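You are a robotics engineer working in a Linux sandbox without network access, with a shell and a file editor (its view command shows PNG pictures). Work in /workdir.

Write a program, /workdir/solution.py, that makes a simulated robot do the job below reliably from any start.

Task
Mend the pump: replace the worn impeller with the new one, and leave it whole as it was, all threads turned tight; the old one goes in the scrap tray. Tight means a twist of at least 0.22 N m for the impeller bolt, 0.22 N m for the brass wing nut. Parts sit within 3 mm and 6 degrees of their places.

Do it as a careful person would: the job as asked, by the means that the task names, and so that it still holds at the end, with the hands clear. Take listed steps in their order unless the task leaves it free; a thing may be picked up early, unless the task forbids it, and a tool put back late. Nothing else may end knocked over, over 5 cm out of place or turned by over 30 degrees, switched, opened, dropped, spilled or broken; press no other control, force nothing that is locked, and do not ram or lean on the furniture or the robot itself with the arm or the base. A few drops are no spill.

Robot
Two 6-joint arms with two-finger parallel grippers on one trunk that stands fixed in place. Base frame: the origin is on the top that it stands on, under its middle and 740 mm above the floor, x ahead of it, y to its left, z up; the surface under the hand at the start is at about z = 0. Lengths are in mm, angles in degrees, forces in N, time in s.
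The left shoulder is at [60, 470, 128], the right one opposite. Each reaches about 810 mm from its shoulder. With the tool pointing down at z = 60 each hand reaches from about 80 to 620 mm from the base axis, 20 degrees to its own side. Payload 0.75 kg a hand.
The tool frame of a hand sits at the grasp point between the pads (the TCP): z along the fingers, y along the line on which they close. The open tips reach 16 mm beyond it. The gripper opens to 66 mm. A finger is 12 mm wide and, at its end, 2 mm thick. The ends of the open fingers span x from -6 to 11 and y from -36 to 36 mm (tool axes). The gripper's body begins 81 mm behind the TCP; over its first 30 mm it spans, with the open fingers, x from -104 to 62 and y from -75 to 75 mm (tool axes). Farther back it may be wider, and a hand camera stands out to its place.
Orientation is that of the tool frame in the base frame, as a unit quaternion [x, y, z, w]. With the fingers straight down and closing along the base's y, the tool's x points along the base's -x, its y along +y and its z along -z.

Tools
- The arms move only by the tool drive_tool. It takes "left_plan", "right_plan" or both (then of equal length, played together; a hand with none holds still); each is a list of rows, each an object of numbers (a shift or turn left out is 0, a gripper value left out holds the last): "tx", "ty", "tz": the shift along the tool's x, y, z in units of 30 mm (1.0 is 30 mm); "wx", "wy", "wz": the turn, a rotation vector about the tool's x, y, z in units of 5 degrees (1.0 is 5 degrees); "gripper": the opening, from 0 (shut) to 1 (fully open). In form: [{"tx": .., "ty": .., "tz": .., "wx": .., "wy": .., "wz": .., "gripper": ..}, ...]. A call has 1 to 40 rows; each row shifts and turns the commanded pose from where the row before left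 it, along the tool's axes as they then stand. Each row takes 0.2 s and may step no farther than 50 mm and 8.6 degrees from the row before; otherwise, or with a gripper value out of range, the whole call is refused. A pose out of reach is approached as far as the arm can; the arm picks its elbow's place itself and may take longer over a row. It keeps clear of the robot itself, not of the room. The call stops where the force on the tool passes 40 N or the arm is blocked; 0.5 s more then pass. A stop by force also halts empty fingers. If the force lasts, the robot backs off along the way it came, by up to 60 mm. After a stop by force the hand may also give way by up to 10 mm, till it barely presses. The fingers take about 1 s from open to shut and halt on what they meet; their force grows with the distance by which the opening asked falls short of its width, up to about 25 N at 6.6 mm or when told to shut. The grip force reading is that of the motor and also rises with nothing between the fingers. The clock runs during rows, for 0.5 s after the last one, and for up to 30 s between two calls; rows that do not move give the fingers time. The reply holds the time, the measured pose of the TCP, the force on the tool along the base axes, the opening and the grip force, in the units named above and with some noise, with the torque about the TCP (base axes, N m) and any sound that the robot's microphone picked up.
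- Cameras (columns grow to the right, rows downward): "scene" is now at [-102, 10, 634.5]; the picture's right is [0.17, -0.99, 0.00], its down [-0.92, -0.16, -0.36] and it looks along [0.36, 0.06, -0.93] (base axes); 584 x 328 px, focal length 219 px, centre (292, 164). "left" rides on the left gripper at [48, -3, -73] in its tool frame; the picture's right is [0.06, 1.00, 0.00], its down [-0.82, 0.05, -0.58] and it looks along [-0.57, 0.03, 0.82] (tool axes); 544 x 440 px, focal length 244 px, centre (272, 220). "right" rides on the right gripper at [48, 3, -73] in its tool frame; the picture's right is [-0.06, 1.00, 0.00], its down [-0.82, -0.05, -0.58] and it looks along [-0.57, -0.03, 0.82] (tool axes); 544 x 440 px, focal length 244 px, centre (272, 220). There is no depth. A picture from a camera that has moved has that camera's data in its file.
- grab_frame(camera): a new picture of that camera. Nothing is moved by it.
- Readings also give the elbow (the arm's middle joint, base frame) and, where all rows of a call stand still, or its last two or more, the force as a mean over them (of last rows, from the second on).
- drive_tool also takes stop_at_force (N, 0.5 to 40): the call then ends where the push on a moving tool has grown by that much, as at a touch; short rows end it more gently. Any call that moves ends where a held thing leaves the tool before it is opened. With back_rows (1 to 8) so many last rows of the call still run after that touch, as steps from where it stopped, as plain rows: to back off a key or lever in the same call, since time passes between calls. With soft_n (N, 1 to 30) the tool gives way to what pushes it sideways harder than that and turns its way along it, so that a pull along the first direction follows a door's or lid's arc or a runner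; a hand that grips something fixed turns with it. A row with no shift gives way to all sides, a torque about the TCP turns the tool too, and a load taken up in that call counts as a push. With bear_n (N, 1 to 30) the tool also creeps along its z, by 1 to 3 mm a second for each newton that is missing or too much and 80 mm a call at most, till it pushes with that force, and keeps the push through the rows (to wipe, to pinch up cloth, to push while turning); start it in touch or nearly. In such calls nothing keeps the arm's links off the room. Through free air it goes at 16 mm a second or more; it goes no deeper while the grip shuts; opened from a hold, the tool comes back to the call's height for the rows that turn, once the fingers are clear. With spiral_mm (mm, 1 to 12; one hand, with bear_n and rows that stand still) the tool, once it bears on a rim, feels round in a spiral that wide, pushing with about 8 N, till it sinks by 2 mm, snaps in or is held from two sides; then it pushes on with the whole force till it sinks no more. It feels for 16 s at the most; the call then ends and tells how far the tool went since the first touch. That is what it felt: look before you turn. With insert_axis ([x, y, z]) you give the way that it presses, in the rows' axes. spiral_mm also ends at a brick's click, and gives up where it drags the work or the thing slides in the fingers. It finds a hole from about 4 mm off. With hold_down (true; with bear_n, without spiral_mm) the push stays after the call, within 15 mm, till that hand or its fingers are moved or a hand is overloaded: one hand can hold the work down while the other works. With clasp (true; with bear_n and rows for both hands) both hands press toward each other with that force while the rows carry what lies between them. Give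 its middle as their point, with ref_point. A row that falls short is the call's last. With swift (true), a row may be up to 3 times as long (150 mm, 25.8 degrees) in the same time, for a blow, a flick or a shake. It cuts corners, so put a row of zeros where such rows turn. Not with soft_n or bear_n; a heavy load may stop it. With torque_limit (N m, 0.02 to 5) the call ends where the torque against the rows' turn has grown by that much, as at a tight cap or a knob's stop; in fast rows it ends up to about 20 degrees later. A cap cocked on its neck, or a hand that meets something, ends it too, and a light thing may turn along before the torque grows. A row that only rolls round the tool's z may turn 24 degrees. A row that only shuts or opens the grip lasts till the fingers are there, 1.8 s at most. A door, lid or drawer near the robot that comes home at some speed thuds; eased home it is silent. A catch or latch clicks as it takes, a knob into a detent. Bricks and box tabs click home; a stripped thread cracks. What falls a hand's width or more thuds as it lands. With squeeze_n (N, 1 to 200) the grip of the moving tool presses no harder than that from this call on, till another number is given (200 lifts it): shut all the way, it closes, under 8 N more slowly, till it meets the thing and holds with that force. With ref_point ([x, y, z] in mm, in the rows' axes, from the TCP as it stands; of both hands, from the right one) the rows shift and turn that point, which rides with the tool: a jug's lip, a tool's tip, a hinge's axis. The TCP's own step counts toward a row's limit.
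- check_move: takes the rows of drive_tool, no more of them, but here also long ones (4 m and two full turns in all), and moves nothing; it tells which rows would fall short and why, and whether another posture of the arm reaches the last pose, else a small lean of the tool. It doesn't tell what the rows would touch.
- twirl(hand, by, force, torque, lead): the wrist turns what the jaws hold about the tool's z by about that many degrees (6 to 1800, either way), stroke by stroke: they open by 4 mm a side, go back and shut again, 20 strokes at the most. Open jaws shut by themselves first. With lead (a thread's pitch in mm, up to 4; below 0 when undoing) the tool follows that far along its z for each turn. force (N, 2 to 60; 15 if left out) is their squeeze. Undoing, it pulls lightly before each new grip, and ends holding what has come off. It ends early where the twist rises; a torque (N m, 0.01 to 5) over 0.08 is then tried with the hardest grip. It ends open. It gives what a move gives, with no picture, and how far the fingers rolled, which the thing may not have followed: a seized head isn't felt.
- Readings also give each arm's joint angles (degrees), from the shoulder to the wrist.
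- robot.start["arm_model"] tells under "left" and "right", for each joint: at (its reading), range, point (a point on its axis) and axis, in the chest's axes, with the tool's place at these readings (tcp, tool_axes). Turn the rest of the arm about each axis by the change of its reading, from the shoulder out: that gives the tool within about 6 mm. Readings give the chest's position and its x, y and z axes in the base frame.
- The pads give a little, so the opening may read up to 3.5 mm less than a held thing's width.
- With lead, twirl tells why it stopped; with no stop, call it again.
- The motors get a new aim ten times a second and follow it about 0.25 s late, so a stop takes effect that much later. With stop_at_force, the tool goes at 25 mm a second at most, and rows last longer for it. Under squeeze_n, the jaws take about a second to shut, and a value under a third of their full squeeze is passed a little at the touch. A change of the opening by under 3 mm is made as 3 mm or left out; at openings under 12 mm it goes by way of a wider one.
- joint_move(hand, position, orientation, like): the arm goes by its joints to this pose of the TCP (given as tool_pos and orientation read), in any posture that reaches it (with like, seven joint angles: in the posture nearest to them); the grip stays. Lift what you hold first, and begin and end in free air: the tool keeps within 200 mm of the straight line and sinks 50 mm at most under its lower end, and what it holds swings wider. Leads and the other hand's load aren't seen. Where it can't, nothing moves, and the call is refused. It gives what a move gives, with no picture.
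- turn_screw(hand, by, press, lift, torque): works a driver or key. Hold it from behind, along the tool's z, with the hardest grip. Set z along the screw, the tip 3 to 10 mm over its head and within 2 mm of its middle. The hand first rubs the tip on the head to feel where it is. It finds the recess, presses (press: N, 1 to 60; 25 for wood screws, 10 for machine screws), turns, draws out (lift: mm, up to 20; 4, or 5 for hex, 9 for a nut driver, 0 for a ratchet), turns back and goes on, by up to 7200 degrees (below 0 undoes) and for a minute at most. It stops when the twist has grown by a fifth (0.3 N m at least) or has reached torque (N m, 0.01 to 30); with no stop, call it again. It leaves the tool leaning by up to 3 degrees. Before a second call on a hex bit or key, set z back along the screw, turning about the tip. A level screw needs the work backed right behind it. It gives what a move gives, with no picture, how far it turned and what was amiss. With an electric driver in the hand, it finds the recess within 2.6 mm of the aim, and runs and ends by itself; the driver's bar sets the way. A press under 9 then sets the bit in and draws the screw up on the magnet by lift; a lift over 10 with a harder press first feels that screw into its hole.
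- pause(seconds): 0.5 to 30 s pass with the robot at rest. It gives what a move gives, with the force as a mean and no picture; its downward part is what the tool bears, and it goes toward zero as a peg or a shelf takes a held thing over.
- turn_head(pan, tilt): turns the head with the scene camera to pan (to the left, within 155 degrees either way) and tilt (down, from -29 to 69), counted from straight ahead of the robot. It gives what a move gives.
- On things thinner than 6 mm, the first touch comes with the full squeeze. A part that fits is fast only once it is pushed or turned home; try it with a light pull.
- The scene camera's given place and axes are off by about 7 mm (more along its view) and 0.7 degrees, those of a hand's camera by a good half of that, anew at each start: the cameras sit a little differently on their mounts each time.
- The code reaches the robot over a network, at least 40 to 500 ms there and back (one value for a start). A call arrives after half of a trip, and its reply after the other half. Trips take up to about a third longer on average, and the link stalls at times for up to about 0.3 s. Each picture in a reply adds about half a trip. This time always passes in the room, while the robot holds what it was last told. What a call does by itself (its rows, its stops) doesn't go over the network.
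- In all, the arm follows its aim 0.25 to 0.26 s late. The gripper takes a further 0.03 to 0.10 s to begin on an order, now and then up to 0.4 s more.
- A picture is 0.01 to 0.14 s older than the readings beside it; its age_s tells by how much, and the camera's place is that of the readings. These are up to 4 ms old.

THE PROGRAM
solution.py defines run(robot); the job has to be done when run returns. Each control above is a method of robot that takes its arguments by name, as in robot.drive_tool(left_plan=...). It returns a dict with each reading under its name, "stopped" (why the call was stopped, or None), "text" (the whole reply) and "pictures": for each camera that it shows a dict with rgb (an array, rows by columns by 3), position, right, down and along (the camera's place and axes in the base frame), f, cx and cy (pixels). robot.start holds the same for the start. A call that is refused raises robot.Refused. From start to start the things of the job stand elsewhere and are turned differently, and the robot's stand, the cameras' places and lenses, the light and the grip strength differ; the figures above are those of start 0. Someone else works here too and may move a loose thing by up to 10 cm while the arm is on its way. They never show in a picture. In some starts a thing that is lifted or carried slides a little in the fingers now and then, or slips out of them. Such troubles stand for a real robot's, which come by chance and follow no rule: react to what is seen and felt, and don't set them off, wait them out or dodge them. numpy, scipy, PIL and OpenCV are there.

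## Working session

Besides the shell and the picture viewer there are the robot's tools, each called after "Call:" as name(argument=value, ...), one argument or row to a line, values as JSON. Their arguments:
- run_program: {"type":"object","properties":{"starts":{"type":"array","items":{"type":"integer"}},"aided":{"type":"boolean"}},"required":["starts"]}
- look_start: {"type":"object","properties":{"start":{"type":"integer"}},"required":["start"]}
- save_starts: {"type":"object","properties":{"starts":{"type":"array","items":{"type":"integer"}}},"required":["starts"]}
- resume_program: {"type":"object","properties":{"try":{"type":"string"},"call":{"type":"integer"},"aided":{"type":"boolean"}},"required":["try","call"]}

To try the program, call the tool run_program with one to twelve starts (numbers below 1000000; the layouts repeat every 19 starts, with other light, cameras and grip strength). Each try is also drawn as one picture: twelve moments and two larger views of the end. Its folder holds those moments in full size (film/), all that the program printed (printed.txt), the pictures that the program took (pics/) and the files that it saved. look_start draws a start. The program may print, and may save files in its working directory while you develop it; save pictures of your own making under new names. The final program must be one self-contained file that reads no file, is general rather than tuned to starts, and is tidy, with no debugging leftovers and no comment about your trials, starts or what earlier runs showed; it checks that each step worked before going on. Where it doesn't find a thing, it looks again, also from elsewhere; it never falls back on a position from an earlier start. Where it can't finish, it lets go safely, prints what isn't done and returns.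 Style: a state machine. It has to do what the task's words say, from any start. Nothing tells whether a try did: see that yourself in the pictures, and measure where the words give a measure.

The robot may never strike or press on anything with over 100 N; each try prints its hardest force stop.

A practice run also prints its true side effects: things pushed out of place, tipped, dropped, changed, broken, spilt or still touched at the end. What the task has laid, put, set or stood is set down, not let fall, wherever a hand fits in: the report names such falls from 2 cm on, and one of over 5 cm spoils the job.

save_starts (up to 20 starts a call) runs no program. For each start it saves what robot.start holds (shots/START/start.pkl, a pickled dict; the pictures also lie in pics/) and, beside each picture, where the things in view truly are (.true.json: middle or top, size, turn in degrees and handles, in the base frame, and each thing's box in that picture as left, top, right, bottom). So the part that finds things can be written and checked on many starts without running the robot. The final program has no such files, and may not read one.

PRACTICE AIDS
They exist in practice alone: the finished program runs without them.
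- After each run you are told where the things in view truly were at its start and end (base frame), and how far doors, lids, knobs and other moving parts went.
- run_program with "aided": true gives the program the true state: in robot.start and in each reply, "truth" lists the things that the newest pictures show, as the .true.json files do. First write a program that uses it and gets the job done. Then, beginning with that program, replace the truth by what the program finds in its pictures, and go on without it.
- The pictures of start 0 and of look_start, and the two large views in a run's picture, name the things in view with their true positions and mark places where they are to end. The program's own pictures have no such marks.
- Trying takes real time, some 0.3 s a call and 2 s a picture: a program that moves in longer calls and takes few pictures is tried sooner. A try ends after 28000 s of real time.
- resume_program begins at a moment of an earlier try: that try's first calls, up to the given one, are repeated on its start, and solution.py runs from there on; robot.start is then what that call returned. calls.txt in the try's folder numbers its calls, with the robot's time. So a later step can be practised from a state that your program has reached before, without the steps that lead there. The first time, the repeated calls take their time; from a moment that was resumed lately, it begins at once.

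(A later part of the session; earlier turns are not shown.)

```bash
cd /workdir && ls && wc -l src/* && ls runs | tail -30 && cat runs/064_start208/printed.txt | tail -40
```

```text
S_new_10.npy
S_new_11.npy
S_new_12.npy
S_new_9.npy
S_worn_10.npy
S_worn_11.npy
S_worn_12.npy
S_worn_9.npy
__pycache__
core.py
core_old.py
dev.py
e1.py
e10.py
e11.py
e12.py
e13.py
e2.py
e3.py
e4.py
e5.py
e6.py
e7.py
e8.py
e9.py
ed.py
exp038.py
fin.py
final.py
harness.py
imp.pkl
keyl.pkl
keyv.pkl
lg.sh
lib0.py
log.txt
mk.sh
mont.py
off.py
pics
runs
shots
sl.py
solution.py
solution_064.py
src
src_051
src_052
src_054
src_055
src_058
src_063
start0
sw.py
t1.py
t2.py
t20.py
t21.py
t22.py
t23.py
t24.py
t25.py
t26.py
t27.py
t28.py
t29.py
t3.py
t30.py
t31.py
t32.py
t33.py
t34.py
t4.py
t5.py
t5b.py
t6.py
t60.py
t61.py
t62.py
t63.py
t64.py
t65.py
t66.py
t67.py
t68.py
t69.py
t7.py
t70.py
t71.py
t72.py
t73.py
t74.py
t75.py
t76.py
t77.py
t78.py
t79.py
t8.py
t80.py
t81.py
t82.py
t83.py
t84.py
t85.py
t86.py
t87.py
t88.py
t89.py
t9.py
t90.py
t91.py
v
vis.py
vis0.py
vw.py
x1.py
x3.py
zoom.py
zz.py
  205 src/a_geometry.py
  196 src/b_view.py
  312 src/c_arm.py
  213 src/d_parts.py
  811 src/e_job.py
 1737 total
062_start66
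062_start68
062_start70
062_start72
062_start73
062_start74
063_start103
063_start108
063_start79
063_start82
063_start83
063_start84
063_start86
063_start87
063_start88
063_start89
063_start90
063_start94
064_start200
064_start201
064_start202
064_start203
064_start204
064_start205
064_start206
064_start207
064_start208
064_start209
064_start210
064_start211
check_new_impeller: the new impeller is not where it was expected
check_new_impeller: the new impeller is nowhere to be seen
check_new_impeller: a place is out of the right arm's reach
check_new_impeller: a place is out of the right arm's reach
check_new_impeller: a place is out of the right arm's reach
check_new_impeller: a place is out of the right arm's reach
check_new_impeller: a place is out of the right arm's reach
Not done: seat the new impeller, tighten the impeller bolt, seat the strainer, tighten the left wing nut, tighten the right wing nut
```

```bash
cd /workdir && cat src/e_job.py
```

```text
# ---------------------------------------------------------------- the job


class Job:
    """The state machine. Each state is a method that gives the next state, or raises Trouble and is tried again."""

    KEY_TWIST = 0.55    # the reading, with the wrist's friction in it, at which the bolt is surely tight
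    VISITS = 7          # to one state, at the most
    NUDGES = [(0.3, 0.3), (1.6, 1.0), (-1.2, 1.2), (-1.0, -1.2), (1.4, -1.2)]   # outward and sideways

    def __init__(self, robot):
        self.link = Link(robot)
        self.left, self.right = self.arms = [Arm(self.link, side) for side in ("left", "right")]
        self.strainer = Strainer("strainer", self.left, shift(150, 0, STRAINER_TOP))
        self.key = Key("hex key", self.right, shift(150, 0, KEY_TIP))
        self.new = Impeller("new impeller", self.right, shift(150, 0, 0))
        self.tray = Tray("scrap tray", self.right, shift(150, 0, TRAY_FLOOR))
        self.worn = WornImpeller("worn impeller", self.right, None)
        self.bolt = Bolt("impeller bolt", self.left, None)
        self.nuts = [Nut(f"{arm.side} wing nut", arm, None) for arm in self.arms]
        self.parts = [self.strainer, self.key, self.new, self.tray, self.worn, self.bolt, *self.nuts]
        self.nut = self.nuts[0]
        self.pump = self.key_home = self.hand_at_shaft = self.wood = self.leaflet = None
        self.scene_error = np.zeros(3)
        self.parking, self.seats = {}, {}
        self.closing = False
        self.todo = ["open the pump", "scrap the worn impeller", "seat the new impeller", "tighten the impeller bolt",
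                     "seat the strainer", *(f"tighten the {nut.name}" for nut in self.nuts)]

    def done(self, step):
        self.todo = [other for other in self.todo if other != step]

    # ---- looking

    def scene(self):
        picture = self.link.picture("scene")
        view = View(picture, pose(-self.scene_error) @ camera_pose(picture), self.wood)
        self.wood = view.wood
        return view

    def spot_from_above(self, *parts):
        """Finds parts anywhere on the bench with the head's camera, turning the head if need be."""
        for pan in (0, -25, 25):
            if abs(self.link.reading["head pan, tilt"][0] - pan) > 1:
                self.link.call("turn_head", pan=pan, tilt=66)
            view = self.scene()
            try:
                for part in parts:
                    part.spot(view, 360, [150, 0])
                return view
            except Trouble as trouble:
                complaint = trouble
        raise complaint

    def find(self, part, span=12, view=None):
        """Finds a part with a hand's camera, near its last place or else farther off."""
        view, last = view or part.arm.view(), part.pose
        for reach in (span, 130):
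            try:
                return part.see(view, reach)
            except Trouble:
                part.pose = last
        part.lost = True
        raise Trouble(f"the {part.name} is not where it was expected")

    def overviews(self, part):
        """Views from above of where a part was last: the head's, and those of a hand's camera from several sides."""
        for pan in (0, 30 * part.arm.sign):
            self.link.call("turn_head", pan=pan, tilt=66)
            yield self.scene()
        arm, place = part.arm, part.pose[:3, 3]
        for turn in (0, 90, -90, 170):
            yaw = arm.azimuth(place) + turn
            look = at_height(hand(place - 40 * heading(yaw), yaw), 260)
            if arm.posture(look) is not None and arm.clearance(look, self.obstacles()).min() > 10:
                self.travel(arm, look)
                yield arm.view()

    def hunt(self, part):
        """Looks for a part that has been moved or has fallen: at its seat if it was near that, then on the bench."""
        last, seat = part.pose, self.seat_of(part)
        if apart(last[:3, 3], seat[:3, 3]) < 25:
            with suppress(Trouble):
                part.pose = seat
                self.travel(part.arm, shift(z=50) @ self.best_pose(part, [seat @ part.grasp(yaw) for yaw in part.YAWS]))
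                part.see(part.arm.view(), 8)
                part.lost = False
                return
        for view in self.overviews(part):
            view.hide([cylinder(90, -STRAINER_TOP, 25)], self.pump)
            view.hide([cylinder(15, 0, 1) + [x, y, 0] for x, y, _, _ in self.leaflet], np.eye(4))
            for other in self.parts:
                if other is not part and other.pose is not None and other.COLOUR in (part.COLOUR, "yellow"):
                    view.hide([cylinder(other.RADIUS + 12, other.MIDDLE - 14, other.MIDDLE + 14)], other.pose)
            try:
                part.pose = last if last[2, 3] < part.STAND + 15 else at_height(last, part.STAND)
                part.spot(view, 220, last[:3, 3])
                part.lost = False
                return
            except Trouble:
                part.pose = last
        raise Trouble(f"the {part.name} is nowhere to be seen")

    def seat_of(self, part):
        """Where a part belongs."""
        if isinstance(part, Fastener):
            return shift(z=part.rise()) @ self.thread(part)
        if isinstance(part, Impeller):
            return self.seats.get(self.worn, self.on_pump(0, IMPELLER_SEAT))
        return self.key_home if part is self.key else self.seats.get(part, self.pump)

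    def is_seated(self, part):
        return part.held is None and np.linalg.norm(gap(self.seat_of(part), part.pose)[:3]) < 4

    def on_pump(self, x, z):
        return at_height(self.pump @ shift(x), z)

    def obstacles(self):
        """What stands on the bench, as upright cylinders (x, y, radius, top)."""
        things = [POLE, (*self.pump[:2, 3], 86, HOUSING_TOP), (*apply(self.pump, [-30, -100, 0])[:2], 22, 125),
                  (*self.tray.pose[:2, 3], 80, 30), *self.leaflet]
        things += [(*self.on_pump(x, 0)[:2, 3], 5, STUD_TOP) for x in (-STUD, STUD)]
        things += [(*arm.shoulder[:2], *size) for arm in self.arms for size in ((110, 20), (80, 180))]
        things += [(*apply(self.key_home, [x, 0, 0])[:2], 14, 122) for x in (-26, 0, 26)]
        if self.strainer.held is None:
            things += [(*self.strainer.pose[:2, 3], 82, self.strainer.pose[2, 3])]
        return np.array(things, float)

    def choose_parking(self, view, *parts):
        """Chooses free places on the bench, near the pump, for parts."""
        grid = level_grid((-100, 520), (-560, 560), 0, 4)
        paper = cv2.blur(view.chart("paper", grid), (5, 5)) > 0.6
        self.leaflet = [(x, y, 10, 265) for x, y, _ in grid[::5, ::5][paper[::5, ::5]] if x > 0]
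        taken = cv2.medianBlur((view.chart("wood", grid) < 0.5).astype(np.uint8), 3)
        taken |= np.all(np.abs(apply(inverse(self.pump), grid)[..., :2]) < BOARD, axis=-1)
        taken |= apart(grid, self.pump[:3, 3]) < 115
        for arm in self.arms:
            taken |= np.hypot(np.maximum(grid[..., 0] - arm.shoulder[0], 0), grid[..., 1] - arm.shoulder[1]) < 120
        room = 4 * cv2.distanceTransform(np.pad(1 - taken, 1), cv2.DIST_L2, 5)[1:-1, 1:-1]
        for part in parts:
            reach = apart(grid, part.arm.shoulder)
            usable = (room > part.ROOM) & (reach > 190) & (reach < 470) & (grid[..., 0] > -10)
            require(usable.any(), f"there is no room for the {part.name}")
            score = np.minimum(room, 110) - 0.1 * apart(grid, self.pump[:3, 3])
            self.parking[part] = grid[usable][np.argmax(score[usable])]
            self.rooms = getattr(self, 'rooms', []) + [room[usable][np.argmax(score[usable])]]  # DEV
            distance = apart(grid, self.parking[part])
            room = np.minimum(room, distance - 45) * (distance > 135)
        note('parking', *self.parking.values())  # DEV

    # ---- handling

    def load(self, arm):
        """The part that an arm holds, or None."""
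        return next((part for part in self.parts if part.arm is arm and part.held is not None), None)

    def travel(self, arm, target):
        """Goes to a pose over everything on the bench, or straight there if it is just above or below."""
        nearby = apart(arm.tool()[:3, 3], target[:3, 3]) < 25 and np.linalg.norm(gap(arm.tool(), target)[3:]) < 25
        arm.travel(target, 0 if nearby else (self.load(arm) or Part).CRUISE)

    def rest(self, arm):
        lean = (self.load(arm) or Part).LEAN
        self.travel(arm, hand([230 + 3 * lean, arm.sign * 450, 320], 0, lean))

    def best_pose(self, part, candidates):
        """Of hand poses that would all do for a part, the one in reach that is clearest of things and easiest."""
        arm, obstacles, rated = part.arm, self.obstacles(), []
        obstacles = obstacles[apart(obstacles, candidates[0][:3, 3]) > 40]
        for T in candidates:
            postures = [arm.posture(each) for each in (T, at_height(T, part.CRUISE))]
            clearances = arm.clearance(T, obstacles)
            if all(q is not None for q in postures) and clearances.min() > -20:
                crowding = np.sum(np.minimum(clearances - 25, 0) ** 2) / 25
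                rated.append((-crowding - 0.05 * abs(postures[0][5]), len(rated), T))
        require(rated, f"the {arm.side} arm cannot get at the {part.name}")
        note('  best', float(max(rated)[0]), round(bearing(-max(rated)[2][:3, 0])))  # DEV
        return max(rated)[2]

    def reach_for(self, part, yaws=None):
        """Brings the open hand round a part, following it if it has been moved. Yaws are those allowed to the hand."""
        arm = part.arm
        arm.grip(part.OPENING)
        for _ in range(4):
            before = levelled(part.pose)
            turns = part.YAWS if yaws is None else np.array(yaws) - bearing(before[:3, 0])
            grasp = self.best_pose(part, [before @ part.grasp(turn) for turn in turns])
            self.travel(arm, shift(z=50) @ grasp)
            change = gap(before, levelled(self.find(part)))
            turn = change[5] if yaws is None else 0
            if np.linalg.norm(change[:2]) < 10 and abs(turn) < 10:
                break
        turned = rot(UP * turn) @ grasp[:3, :3]
        arm.move(pose(part.grip_point() + UP * 22 - turned @ part.PAD, turned))
        part.see(arm.view())
        short = arm.glide(part.PAD, part.grip_point(), near=3)
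        require(short < 5.5, f"the hand does not get down to the {part.name}")
        if short > 1:
            arm.relax()

    def close_on(self, part):
        """Shuts the fingers on a part. On the bolt they may have met the hub below its collar, or the cap above."""
        for _ in range(4 if part is self.bolt else 1):
            excess = part.arm.grip(0) - part.WIDTH
            if part.is_gripped():
                return
            note('  missed', part.arm.opening())  # DEV
            if part is self.bolt:
                part.arm.grip(part.OPENING)
                part.pose = shift(z=1.6 if excess > 0 else -2.5) @ part.pose
                part.arm.glide(part.PAD, part.grip_point(), beyond=0.4)
        raise Trouble(f"the fingers have missed the {part.name}")

    def take_hold(self, part):
        """Grips the part that the hand is round, and notes how it sits in the fingers."""
        self.close_on(part)
        if part is not self.key:
            with suppress(Trouble):
                part.see(part.arm.view(), 3)
        part.held = inverse(part.arm.tool()) @ levelled(part.pose)

    def lift(self, part, by, force=10.0):
        """Draws the held part straight up, with no more than a force. Gives whether it came."""
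        arm = part.arm
        short = arm.glide(part.held[:3, 3], apply(arm.tool(), part.held[:3, 3]) + UP * by, force=force, near=-9)
        require(part.is_gripped(), f"the {part.name} has slipped out of the fingers")
        return short < 3

    def pick(self, part, lift, yaws=None):
        if part.held is None:
            self.reach_for(part, yaws)
            self.take_hold(part)
            self.seats.setdefault(part, levelled(part.pose))
            require(self.lift(part, lift), f"the {part.name} does not come up")

    def carry(self, part, goals, hover):
        """Carries the held part over the handiest of the goals, and looks how it sits in the hand by then."""
        arm = part.arm
        self.travel(arm, shift(z=hover) @ self.best_pose(part, [goal @ inverse(part.held) for goal in goals]))
        require(part.is_gripped(), f"the {part.name} has slipped out of the fingers")
        part.see(arm.view())

    def lower(self, part, place, near=6.0, force=3.0, within=4.0):
        """Lowers the held part until it rests, which has to be within so much of the place's height."""
        short = part.arm.glide(part.held[:3, 3], place, beyond=9, force=force, near=near)
        require(part.is_gripped(), f"the {part.name} has slipped out of the fingers")
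        require(short < within, f"the {part.name} stops {short:.0f} mm above its place")

    def slip_over(self, part, seat):
        """Lowers the held part over the shaft or the studs, and feels round if it comes down on top of them."""
        arm, frame = part.arm, rot(UP * part.arm.azimuth(seat))
        for offset in self.NUDGES:
            goal = seat + frame @ np.r_[offset, 0]
            short = arm.glide(part.held[:3, 3], goal, beyond=9, force=5, near=22, guided=part.GUIDED)
            if 4 < short < part.GUIDED:
                arm.relax()
                short = arm.glide(part.held[:3, 3], goal, beyond=9, force=12, near=22, guided=part.GUIDED)
            require(part.is_gripped(), f"the {part.name} has slipped out of the fingers")
            if short < part.GUIDED:
                return
            require(self.lift(part, max(26 - short, 4)), f"the {part.name} sticks above its place")
            part.see(arm.view())
        raise Trouble(f"the {part.name} does not go down to its place")

    def let_go(self, part):
        arm = part.arm
        if part.held is not None:
            part.pose, part.held = levelled(arm.tool() @ part.held), None
        arm.relax()
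        arm.grip(part.OPENING)
        arm.move(shift(z=45) @ arm.tool(), pace=15)

    def park(self, part, goals):
        """Sets a part down on the bench, and looks how it stands."""
        self.pick(part, 16)
        self.carry(part, goals, 28)
        self.lower(part, goals[0][:3, 3], near=9, within=10)
        self.let_go(part)
        self.find(part)
        self.rest(part.arm)

    @staticmethod
    def any_way_round(place):
        return [upright(place, yaw) for yaw in range(0, 360, 15)]

    # ---- turning threads by hand

    def thread(self, part):
        """Where the bolt or a nut sits when it is screwed home."""
        return self.on_pump(0, BOLT_TOP) if part is self.bolt else self.on_pump(part.arm.sign * STUD, STRAINER_TOP)

    def first_yaw(self, part):
        """The hand's yaw at the clockwise end of its strokes, which keep its overhang away from the trunk."""
        return part.arm.azimuth(self.thread(part)[:3, 3]) - 90 + 30 * part.arm.sign
< truncated lines 297-464 >
...ear=0)
            top = self.sight_key()
            if apart(self.key_tip(), top) > 4 or self.key_tip()[2] < top[2] + height - 8:
                arm.move(self.key_at(top + UP * 24, yaw))
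        for attempt in range(4):
            arm.glide(key.held[:3, 3], top + UP * 2.5, near=12)
            if apart(self.key_tip(), top) < 0.7 + 0.15 * attempt:
                break
            arm.glide(key.held[:3, 3], top + UP * 15, near=-9)
        short = arm.glide(key.held[:3, 3], top, beyond=7, near=9)
        self.rest(self.left)
        require(-5 < short < 1.5, "the key has missed the socket")
        return top

    def swing_key(self, way, wanted):
        """Sets the key on the bolt and swings it, anticlockwise if way is 1, pushing lightly so that it drops in.

        Ends early at the wanted twist. Gives how far the key turned in the socket, and the most twist."""
        arm, key = self.right, self.key
        yaws = self.key_yaws()[::way]
        top = self.set_key(yaws[0])
        depths, twists, turned = [top[2] - self.key_tip()[2]], [0.0], 0.0
        for yaw in yaws[1:]:
            arm.move(self.key_at(top - UP * 7.5, yaw), rest=2, pressing=True)
            depths.append(top[2] - self.key_tip()[2])
            twists.append(way * arm.twist())
            note('  swing', round(yaw), self.key_tip() - top, twists[-1], arm.read('contact_force'), self.truth(self.bolt))  # DEV
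            require(key.is_gripped() and depths[-1] < 7, "the key has slipped")
            turned += 4 * (turned > 0 or depths[-1] > min(depths[0] + 1.5, 2.3))
            if min(twists[-2:]) > wanted or way > 0 and turned > 45:
                break
        self.draw_key(top - UP * depths[-1], yaw, way)
        arm.move(self.key_at(top + UP * 30, arm.azimuth(top)))
        return turned, min(twists[-2:])

    def draw_key(self, tip, yaw, way):
        """Eases the key back from the end of its swing until it comes out of the socket."""
        for back in (5, 8, 2, 6):
            self.right.move(self.key_at(tip, yaw - back * way), pressing=True)
            if self.lift(self.key, 20):
                return
            tip = self.key_tip()
        raise Trouble("the key sticks in the socket")

    def sight_hole(self):
        """Carries the key to its block and looks past its tip. Gives the mouth of its hole."""
        arm, key, mouth = self.right, self.key, self.key_home @ shift(z=BLOCK_TOP - KEY_TIP)
        self.carry(key, [mouth], 60)
        arm.move(mouth @ shift(-14, 37, 32) @ inverse(key.held), rest=2)
        view = arm.view()
        mouth = search([view.edge_rating(KEY_HOLE)], [mouth], 12, 0.5)
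        mouth, share = fit([(view, KEY_HOLE)], mouth, [5, 5, 0.1, 0.1, 0.1, 0.1], bloom=1)
        note('  hole', gap(self.key_home, mouth), float(share))  # DEV
        require(share > 0.6, "the key's hole is not to be seen")
        return mouth

    # ---- states

    def look_over_bench(self):
        for arm in self.arms:
            arm.grip(66)
            self.rest(arm)
        view = self.spot_from_above(self.strainer, self.key, self.new, self.tray)
        studs = view.locate("brass", self.strainer.pose[:3, 3] + UP * 14, 2, 72)[0]
        self.pump, self.key_home = upright(self.strainer.pose[:3, 3], bearing(studs[:3, 0]) % 180), self.key.pose
        note('pump yaw', bearing(self.pump[:3, 0]))  # DEV
        self.choose_parking(view, self.strainer, *self.nuts)
        return self.calibrate_cameras

    def calibrate_cameras(self):
        for arm, place in ((self.left, self.parking[self.strainer]), (self.right, self.parking[self.nuts[1]])):
            for yaw in arm.azimuth(place) + np.array([0, -30, 30, -60]):
                self.travel(arm, hand(place + UP * 150 - 40 * heading(yaw), yaw))
                if arm.find_mount():
                    break
            else:
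                raise Trouble(f"the {arm.side} camera does not show its fingers")
            self.rest(arm)
        return self.survey_pump

    def survey_pump(self):
        survey = Survey(self.arms)
        for arm in self.arms[::-1]:
            for back, rise, yaw, lean in ((90, 90, 90, 15), (50, 60, 30, 10)):
                self.travel(arm, hand(self.pump[:3, 3] + [0, arm.sign * back, rise], -arm.sign * yaw, lean))
                self.strainer.pose = self.pump
                seen = self.find(self.strainer, 30 if back > 50 else 10, arm.view())
                self.pump = survey.add(arm, seen @ spin(180 * (seen[1, 0] < 0)))
            self.rest(arm)
        self.strainer.pose = self.pump
        self.spot_from_above(self.strainer)
        self.scene_error = self.scene_error + self.strainer.pose[:3, 3] - self.pump[:3, 3]
        view = self.spot_from_above(self.key, self.new, self.tray)
        self.key.pose = self.key_home = upright(self.key.pose[:3, 3], wrap(bearing(self.key.pose[:3, 0]), 180))
        self.choose_parking(view, self.strainer, *self.nuts)
        return self.undo_nut

    def undo_nut(self):
        if self.is_on_thread(self.nut):
            self.grip_on_thread(self.nut)
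            self.unscrew(self.nut)
        return self.park_nut

    def park_nut(self):
        self.park(self.nut, self.any_way_round(self.parking[self.nut]))
        if self.nut is self.nuts[0]:
            self.nut = self.nuts[1]
            return self.undo_nut
        self.strainer.pose = self.pump
        return self.lift_strainer

    def lift_strainer(self):
        self.pick(self.strainer, 25, [-90])
        return self.park_strainer

    def park_strainer(self):
        strainer = self.strainer
        self.park(strainer, [upright(self.parking[strainer] + UP * strainer.STAND, bearing(self.pump[:3, 0]))])
        self.done("open the pump")
        return self.take_key

    def take_key(self):
        key, arm = self.key, self.right
        if key.held is None:
            self.reach_for(key)
            self.key_home = key.pose = key.pose @ spin(180 * (key.pose[:3, 0] @ arm.tool()[:3, 0] > 0))
            self.take_hold(key)
            require(self.lift(key, 45), "the key sticks in its block")
        return self.tighten_bolt if self.closing else self.loosen_bolt

    def loosen_bolt(self):
        if self.key.held is None:
            return self.take_key
        return self.return_key if self.swing_key(1, 0.9)[0] > 35 else self.loosen_bolt

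    def tighten_bolt(self):
        if self.key.held is None:
            return self.take_key
        if self.swing_key(-1, self.KEY_TWIST)[1] <= self.KEY_TWIST:
            return self.tighten_bolt
        self.done("tighten the impeller bolt")
        return self.return_key

    def return_key(self):
        key, arm = self.key, self.right
        if key.held is not None:
            mouth = self.sight_hole() @ shift((0, 0, 2.5, -2.5)[key.misses % 4])
            arm.move(mouth @ shift(z=26) @ inverse(key.held))
            short = arm.glide(key.held[:3, 3], mouth[:3, 3], beyond=14, force=5)
            if short > -11:
                key.held, key.misses = key.held @ shift(z=-short), key.misses + 1
                raise Trouble("the key has come down beside its hole")
            self.lower(key, np.r_[self.key_tip()[:2], self.key_home[2, 3]], near=3, force=4, within=14)
            self.let_go(key)
        key.pose = self.key_home
        self.find(key)
        self.rest(arm)
        return self.seat_strainer if self.closing else self.undo_bolt

    def undo_bolt(self):
        bolt, arm = self.bolt, self.left
        if self.is_on_thread(bolt):
            self.grip_on_thread(bolt)
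            twists = []
            for _ in range(4):
                arm.roll(12)
                twists.append(arm.twist())
            note('  try', np.array(twists))  # DEV
            if np.mean(twists[1:]) > 0.145:
                self.let_go(bolt)
                self.rest(arm)
                return self.take_key
            self.unscrew(bolt)
        self.rest(arm)
        self.worn.pose = self.on_pump(0, IMPELLER_SEAT)
        return self.lift_worn_impeller

    def lift_worn_impeller(self):
        self.pick(self.worn, 30)
        self.hand_at_shaft = self.right.tool() if self.hand_at_shaft is None else self.hand_at_shaft
        return self.scrap_worn_impeller

    def scrap_worn_impeller(self):
        worn, tray, arm = self.worn, self.tray, self.right
        self.pick(worn, 30)
        looks = [hand(tray.pose[:3, 3] + UP * 215 - 67 * heading(yaw), yaw, worn.LEAN) for yaw in range(0, 360, 15)]
        self.travel(arm, self.best_pose(tray, looks))
        view = arm.view()
        view.hide(IMPELLER_BULK, worn.see(view))
        self.find(tray, 20, view)
        self.carry(worn, self.any_way_round(tray.pose[:3, 3]), 50)
        self.lower(worn, tray.pose[:3, 3], near=4, within=10)
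        self.let_go(worn)
        view = arm.view()
        view.hide(IMPELLER_BULK, worn.see(view, 12))
        offset = inverse(tray.see(view, 6)) @ worn.pose
        require(np.abs(offset[:2, 3]).max() < 28 and offset[2, 3] < 10, "the worn impeller is not in the tray")
        self.rest(arm)
        self.done("scrap the worn impeller")
        with suppress(Trouble):
            self.spot_from_above(self.new)
        return self.seat_new_impeller

    def seat_new_impeller(self):
        new, arm, seat = self.new, self.right, self.seat_of(self.new)[:3, 3]
        if self.is_seated(new):
            return self.check_new_impeller
        self.pick(new, 25 if new.pose[2, 3] > 50 else 15)
        yaw = bearing(self.hand_at_shaft[:3, 0]) - bearing(arm.tool()[:3, 0]) + bearing((arm.tool() @ new.held)[:3, 0])
        self.carry(new, [upright(seat, yaw)], 45)
        self.slip_over(new, seat)
        self.let_go(new)
        return self.check_new_impeller

    def check_new_impeller(self):
        new, seat = self.new, self.seat_of(self.new)
        self.travel(self.right, pose(seat[:3, 3] + UP * 72, self.hand_at_shaft[:3, :3]))
        new.pose = shift(z=2) @ seat
        self.find(new)
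        self.rest(self.right)
        if not self.is_seated(new):
            return self.seat_new_impeller
        self.done("seat the new impeller")
        self.closing = True
        return self.start_bolt

    def start_bolt(self):
        if not self.is_on_thread(self.bolt):
            self.set_on_thread(self.bolt)
            self.bolt.held = None
        return self.screw_bolt

    def screw_bolt(self):
        if not self.is_on_thread(self.bolt):
            return self.start_bolt
        if self.bolt.undone > 1:
            self.screw_down(self.bolt)
        self.rest(self.left)
        return self.take_key

    def seat_strainer(self):
        strainer, seat = self.strainer, self.seat_of(self.strainer)
        if not self.is_seated(strainer):
            self.pick(strainer, 25 if strainer.pose[2, 3] > 100 else 10)
            self.carry(strainer, [seat], 35)
            self.slip_over(strainer, seat[:3, 3])
            self.let_go(strainer)
            self.find(strainer)
        require(self.is_seated(strainer), "the strainer does not sit")
        self.done("seat the strainer")
        self.nut = self.nuts[0]
        return self.start_nut

    def start_nut(self):
        """Sets a nut on its stud, gives it half a turn and pulls lightly: the thread has to hold it back."""
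        nut, arm = self.nut, self.nut.arm
        if not self.is_on_thread(nut):
            self.set_on_thread(nut)
            self.stroke(nut)
            raised = apply(arm.tool(), nut.held[:3, 3]) + UP * 12
            if arm.glide(nut.held[:3, 3], raised, force=4, near=-9) < 3 and nut.is_gripped():
                nut.misses += 1
                raise Trouble(f"the {nut.name} has missed its thread")
            nut.held = None
        return self.tighten_nut

    def tighten_nut(self):
        if not self.is_on_thread(self.nut):
            return self.start_nut
        require(self.screw_down(self.nut), f"the {self.nut.name} does not get tight")
        require(self.nut.undone < 5, f"the {self.nut.name} binds before it is home")
        self.rest(self.nut.arm)
        self.done(f"tighten the {self.nut.name}")
        if self.nut is self.nuts[0]:
            self.nut = self.nuts[1]
            return self.start_nut
        return None

    # ---- running

    def back_off(self):
        """After a trouble: brings the hands clear, with what they still hold."""
        for arm in self.arms:
            part, low = self.load(arm), arm.tool()[2, 3] < 290
            if part is not None and not part.is_gripped():
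                part.pose, part.held, part.lost = levelled(arm.tool() @ part.held), None, True
                with suppress(Trouble):
                    arm.grip(20)
            elif part is self.key:
                arm.relax()
                self.lift(part, 12 * low)
            elif part is not None and low and not self.lift(part, 30, force=6):
                part.pose, part.held = levelled(arm.tool() @ part.held), None
            if self.load(arm) is None and low:
                arm.relax()
                arm.grip(min(arm.opening() + 18, 66))
                arm.move(shift(z=40) @ arm.tool(), pace=15)
            self.rest(arm)

    def find_lost_parts(self):
        for part in self.parts:
            if part.lost:
                self.hunt(part)

    def put_down(self, part):
        """Gets a held part out of the hand: the key into its block, anything else onto a free place of the bench."""
        if part is self.key:
            self.return_key()
        else:
            self.choose_parking(self.scene(), part)
            self.park(part, self.any_way_round(self.parking[part] + UP * part.STAND))

    def give_up(self):
        for _ in range(3):
            for arm in self.arms:
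                with suppress(*FAILURES):
                    self.back_off()
                if self.load(arm) is not None:
                    with suppress(*FAILURES):
                        self.put_down(self.load(arm))
        print("Not done:", ", ".join(self.todo))

    def run(self, state=None):  # DEV
    #F def run(self):
        state, visits, troubled = state or self.look_over_bench, Counter(), False  # DEV
        #F state, visits, troubled = self.look_over_bench, Counter(), False
        while state is not None:
            self.checkpoint(state)  # DEV
            visits[state, self.nut, self.closing] += 1
            if visits[state, self.nut, self.closing] > self.VISITS:
                self.give_up()
                return
            try:
                if troubled:
                    self.back_off()
                    self.find_lost_parts()
                state, troubled = state(), False
            except FAILURES as trouble:
                print(f"{state.__name__}: {trouble}")
                note('TROUBLE', repr(trouble))  # DEV
                troubled = True
        print("The pump is mended.")

    def checkpoint(self, state): pass  # DEV


def run(robot):
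    Job(robot).run()
```

```bash
cd /workdir && sed -n 295,466p src/e_job.py
```

```text
        """The hand's yaw at the clockwise end of its strokes, which keep its overhang away from the trunk."""
        return part.arm.azimuth(self.thread(part)[:3, 3]) - 90 + 30 * part.arm.sign

    def stroke_left(self, part):
        """How far the hand has yet to roll to the clockwise end of its stroke."""
        return wrap(bearing(-part.arm.tool()[:3, 0]) - self.first_yaw(part) - 90) + 90

    def is_on_thread(self, part):
        return part.pose is None or part.held is None and apart(part.pose[:3, 3], self.thread(part)[:3, 3]) < 9

    def sight_thread(self, part, yaw, ahead=0.0):
        """Hovers over a thread. Gives the view and, from the part beneath, where the bolt or nut sits when home."""
        arm, home = part.arm, self.thread(part)
        self.travel(arm, hand(home[:3, 3] + UP * (part.GRIP_HEIGHT + 44) + ahead * heading(yaw), yaw))
        view = arm.view()
        if part is self.bolt:
            beneath = self.new if self.closing else self.worn
            beneath.pose = self.on_pump(0, IMPELLER_SEAT)
            return view, beneath.see(view, 8)[:3, 3] + UP * (BOLT_TOP - IMPELLER_SEAT)
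        self.strainer.pose = self.pump
        return view, apply(self.strainer.see(view, 8), [arm.sign * STUD, 0, 0])

    def grip_on_thread(self, part):
        """Grips the bolt or a nut that is on its thread, somewhere within the hand's stroke."""
        part.arm.grip(part.OPENING)
        yaw = self.first_yaw(part)
        view, home = self.sight_thread(part, yaw + 90 * (part is not self.bolt))
        part.pose = pose(home + UP * part.rise())
        if part is not self.bolt:
            yaw += (bearing(self.find(part)[:3, 0]) + 20 - yaw) % 180 - 20
        self.reach_for(part, [yaw])
        self.close_on(part)

    def regrip(self, part, way):
        """After half a turn, anticlockwise if way is 1: opens the fingers, rolls back and follows the thread."""
        arm = part.arm
        arm.grip(part.OPENING)
        arm.roll(-180 * way)
        part.count_half_turn(way)
        for _ in range(2):
            if not -1.8 < arm.tool()[2, 3] - part.grip_point()[2] < 1.0:
                arm.glide(part.PAD, part.grip_point())
        self.close_on(part)

    def unscrew(self, part):
        """Spins a gripped part off its thread by half turns, and draws it off once it is free."""
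        arm = part.arm
        arm.roll(180 - self.stroke_left(part))
        while part.undone < part.HALF_TURNS + 8:
            self.regrip(part, 1)
            arm.roll(180)
            note('  undo', part.undone, arm.twist(), arm.opening(), arm.tool()[:3, 3] - part.pose[:3, 3])  # DEV
            if part.undone >= part.HALF_TURNS and (part.undone - part.HALF_TURNS) % 2 == 0:
                part.pose = upright(part.pose[:3, 3], bearing(arm.tool()[:3, 0]))
                self.take_hold(part)
                if self.lift(part, 16, force=4):
                    return
                part.held = None
                arm.relax()
        raise Trouble(f"the {part.name} does not come off")

    def set_on_thread(self, part):
        """Stands the bolt or a nut on its thread, and leaves the fingers pressing it down lightly."""
        arm, yaw = part.arm, self.first_yaw(part) + 180
        self.pick(part, 16)
        view, home = self.sight_thread(part, yaw, 0 if part is self.bolt else 14)
        require(part.is_gripped(), f"the {part.name} has slipped out of the fingers")
        part.see(view)
        if part is not self.bolt:
            view.hide(NUT, part.pose)
            outline = view.facing(STUD_END, pose(home))
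            stud = search([view.edge_rating(outline)], [pose(home)], 4, 0.25)
            stud, share = fit([(view, outline)], stud, [3, 3, 0.05, 0.1, 0.1, 0.1], bloom=1)
            note('  stud', stud[:3, 3] - home, float(share), float(fit.bloom))  # DEV
            require(share > 0.5, "the stud is not to be seen")
            home = stud[:3, 3] + heading(yaw) * (0, 1.5, -1.5)[part.misses % 3]
        start = home + UP * part.PITCH / 2 * part.HALF_TURNS
        arm.move(pose(start + UP * 26 - part.pose[:3, 3]) @ arm.tool())
        self.lower(part, start, near=9)
        part.pose, part.undone = pose(start), part.HALF_TURNS

    def stroke(self, part):
        """Half a turn clockwise, in small steps wherever the twist rises. Gives whether the part got tight."""
        arm, wary, twists = part.arm, 0, [0.0]
        for _ in range(70):
            left = self.stroke_left(part)
            if left < 4:
                break
            if wary > 0 or twists[-1] > 0.13 or part.is_tight(twists[-1]):
                arm.roll(-3)
                wary -= 1
                note('  tight', arm.twist(), arm.opening(), left, self.truth(part))  # DEV
            else:
                wary = 5 * arm.roll(-left, 20 if part.undone > 3 else 8, torque_limit=0.12)
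            twists.append(-arm.twist())
            if part.is_tight(min(twists[-2:])):
                return True
        return False

    def screw_down(self, part):
        """Spins a part that is on its thread down until it is tight, and lets go. Gives whether it got tight."""
        if not part.is_gripped():
            self.grip_on_thread(part)
        tight = self.stroke(part)
        if not tight:
            part.arm.relax()
        while not tight and part.undone > -5:
            self.regrip(part, -1)
            tight = self.stroke(part)
            note('  screw', part.undone, part.arm.twist(), part.arm.opening(), part.arm.tool()[:3, 3] - part.pose[:3, 3], self.truth(part))  # DEV
        self.let_go(part)
        return tight

    def truth(self, part): return ''  # DEV

    # ---- the key

    def key_at(self, tip, yaw):
        return upright(tip, yaw) @ inverse(self.key.held)

    def key_tip(self):
        return apply(self.right.tool(), self.key.held[:3, 3])

    def key_yaws(self):
        """The yaws through which the right hand swings the key: those that keep it best in reach and off the trunk."""
        arm, top, margins = self.right, self.thread(self.bolt)[:3, 3], {}
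        for yaw in arm.azimuth(top) + np.arange(-28, 53, 4):
            T = self.key_at(top + UP * 22, yaw)
            q = arm.posture(T)
            if q is not None:
                margins[yaw] = min(q[2] - arm.BEND, arm.clearance(T, POLE[None]).min() - 5)
        yaws = [yaw for yaw in sorted(margins, key=margins.get)[-19:] if margins[yaw] > 0]
        require(len(yaws) > 10, "the key cannot be swung far enough")
        return np.arange(min(yaws), max(yaws) + 1, 4)

    def sight_key(self):
        """Looks at the bolt and the key's tip from three sides. Gives the bolt's top as the right arm has it.

        A small mismatch is put down to the arms, the rest to the key having slid in the fingers."""
        left, right, key, top, views = self.left, self.right, self.key, self.thread(self.bolt)[:3, 3], []
        lowest, obstacles = pose(top - self.key_tip()) @ right.tool(), self.obstacles()
        looks = [hand(top - 80 * heading(yaw) + UP * 78, yaw, 45) for yaw in left.azimuth(top) + np.arange(-40, 36, 5)]
        looks = [T for T in looks if left.posture(T) is not None and left.clearance(T, obstacles).min() > 5
                 and left.between_hands(T, lowest) > 40]
        require(len(looks) > 5, "there is no room to look at the key")
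        left.grip(66)
        for look in (looks[0], looks[len(looks) // 2], looks[-1]):
            left.travel(look, Part.CRUISE * (apart(left.tool()[:3, 3], top) > 90))
            view, self.bolt.pose = left.view(), pose(top)
            view.hide(BOLT, self.bolt.see(view, 6))
            view.camera = inverse(right.tool()) @ pose(top - self.bolt.pose[:3, 3]) @ view.camera
            view.matched = (BOLT, pose(top))  # DEV
            views.append(view)
        for view in views:
            view.camera = right.tool() @ view.camera
        felt, seen = right.tool() @ key.held, key.align_from_aside(views)
        note('  sight', seen[:3, 3] - top, 'd', gap(felt, seen))  # DEV
        mismatch = felt[:3, 3] - seen[:3, 3]
        mismatch /= max(np.linalg.norm(mismatch) / 3, 1)
        key.held = inverse(right.tool()) @ pose(mismatch) @ seen
        return top + mismatch

    def set_key(self, yaw):
        """Stands the key's tip in the mouth of the bolt's socket. Gives the bolt's top as the right arm has it."""
        arm, key, top = self.right, self.key, self.thread(self.bolt)[:3, 3]
        self.carry(key, [at_height(self.key_home, BLOCK_TOP)], 60)
        self.travel(arm, self.key_at(top + UP * 44, arm.azimuth(top)))
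        arm.move(self.key_at(top + UP * 35, arm.azimuth(top)), self.key_at(top + UP * 28, yaw))
        for height in (22, 14):
            arm.glide(key.held[:3, 3], top + UP * height, near=0)
            top = self.sight_key()
            if apart(self.key_tip(), top) > 4 or self.key_tip()[2] < top[2] + height - 8:
```

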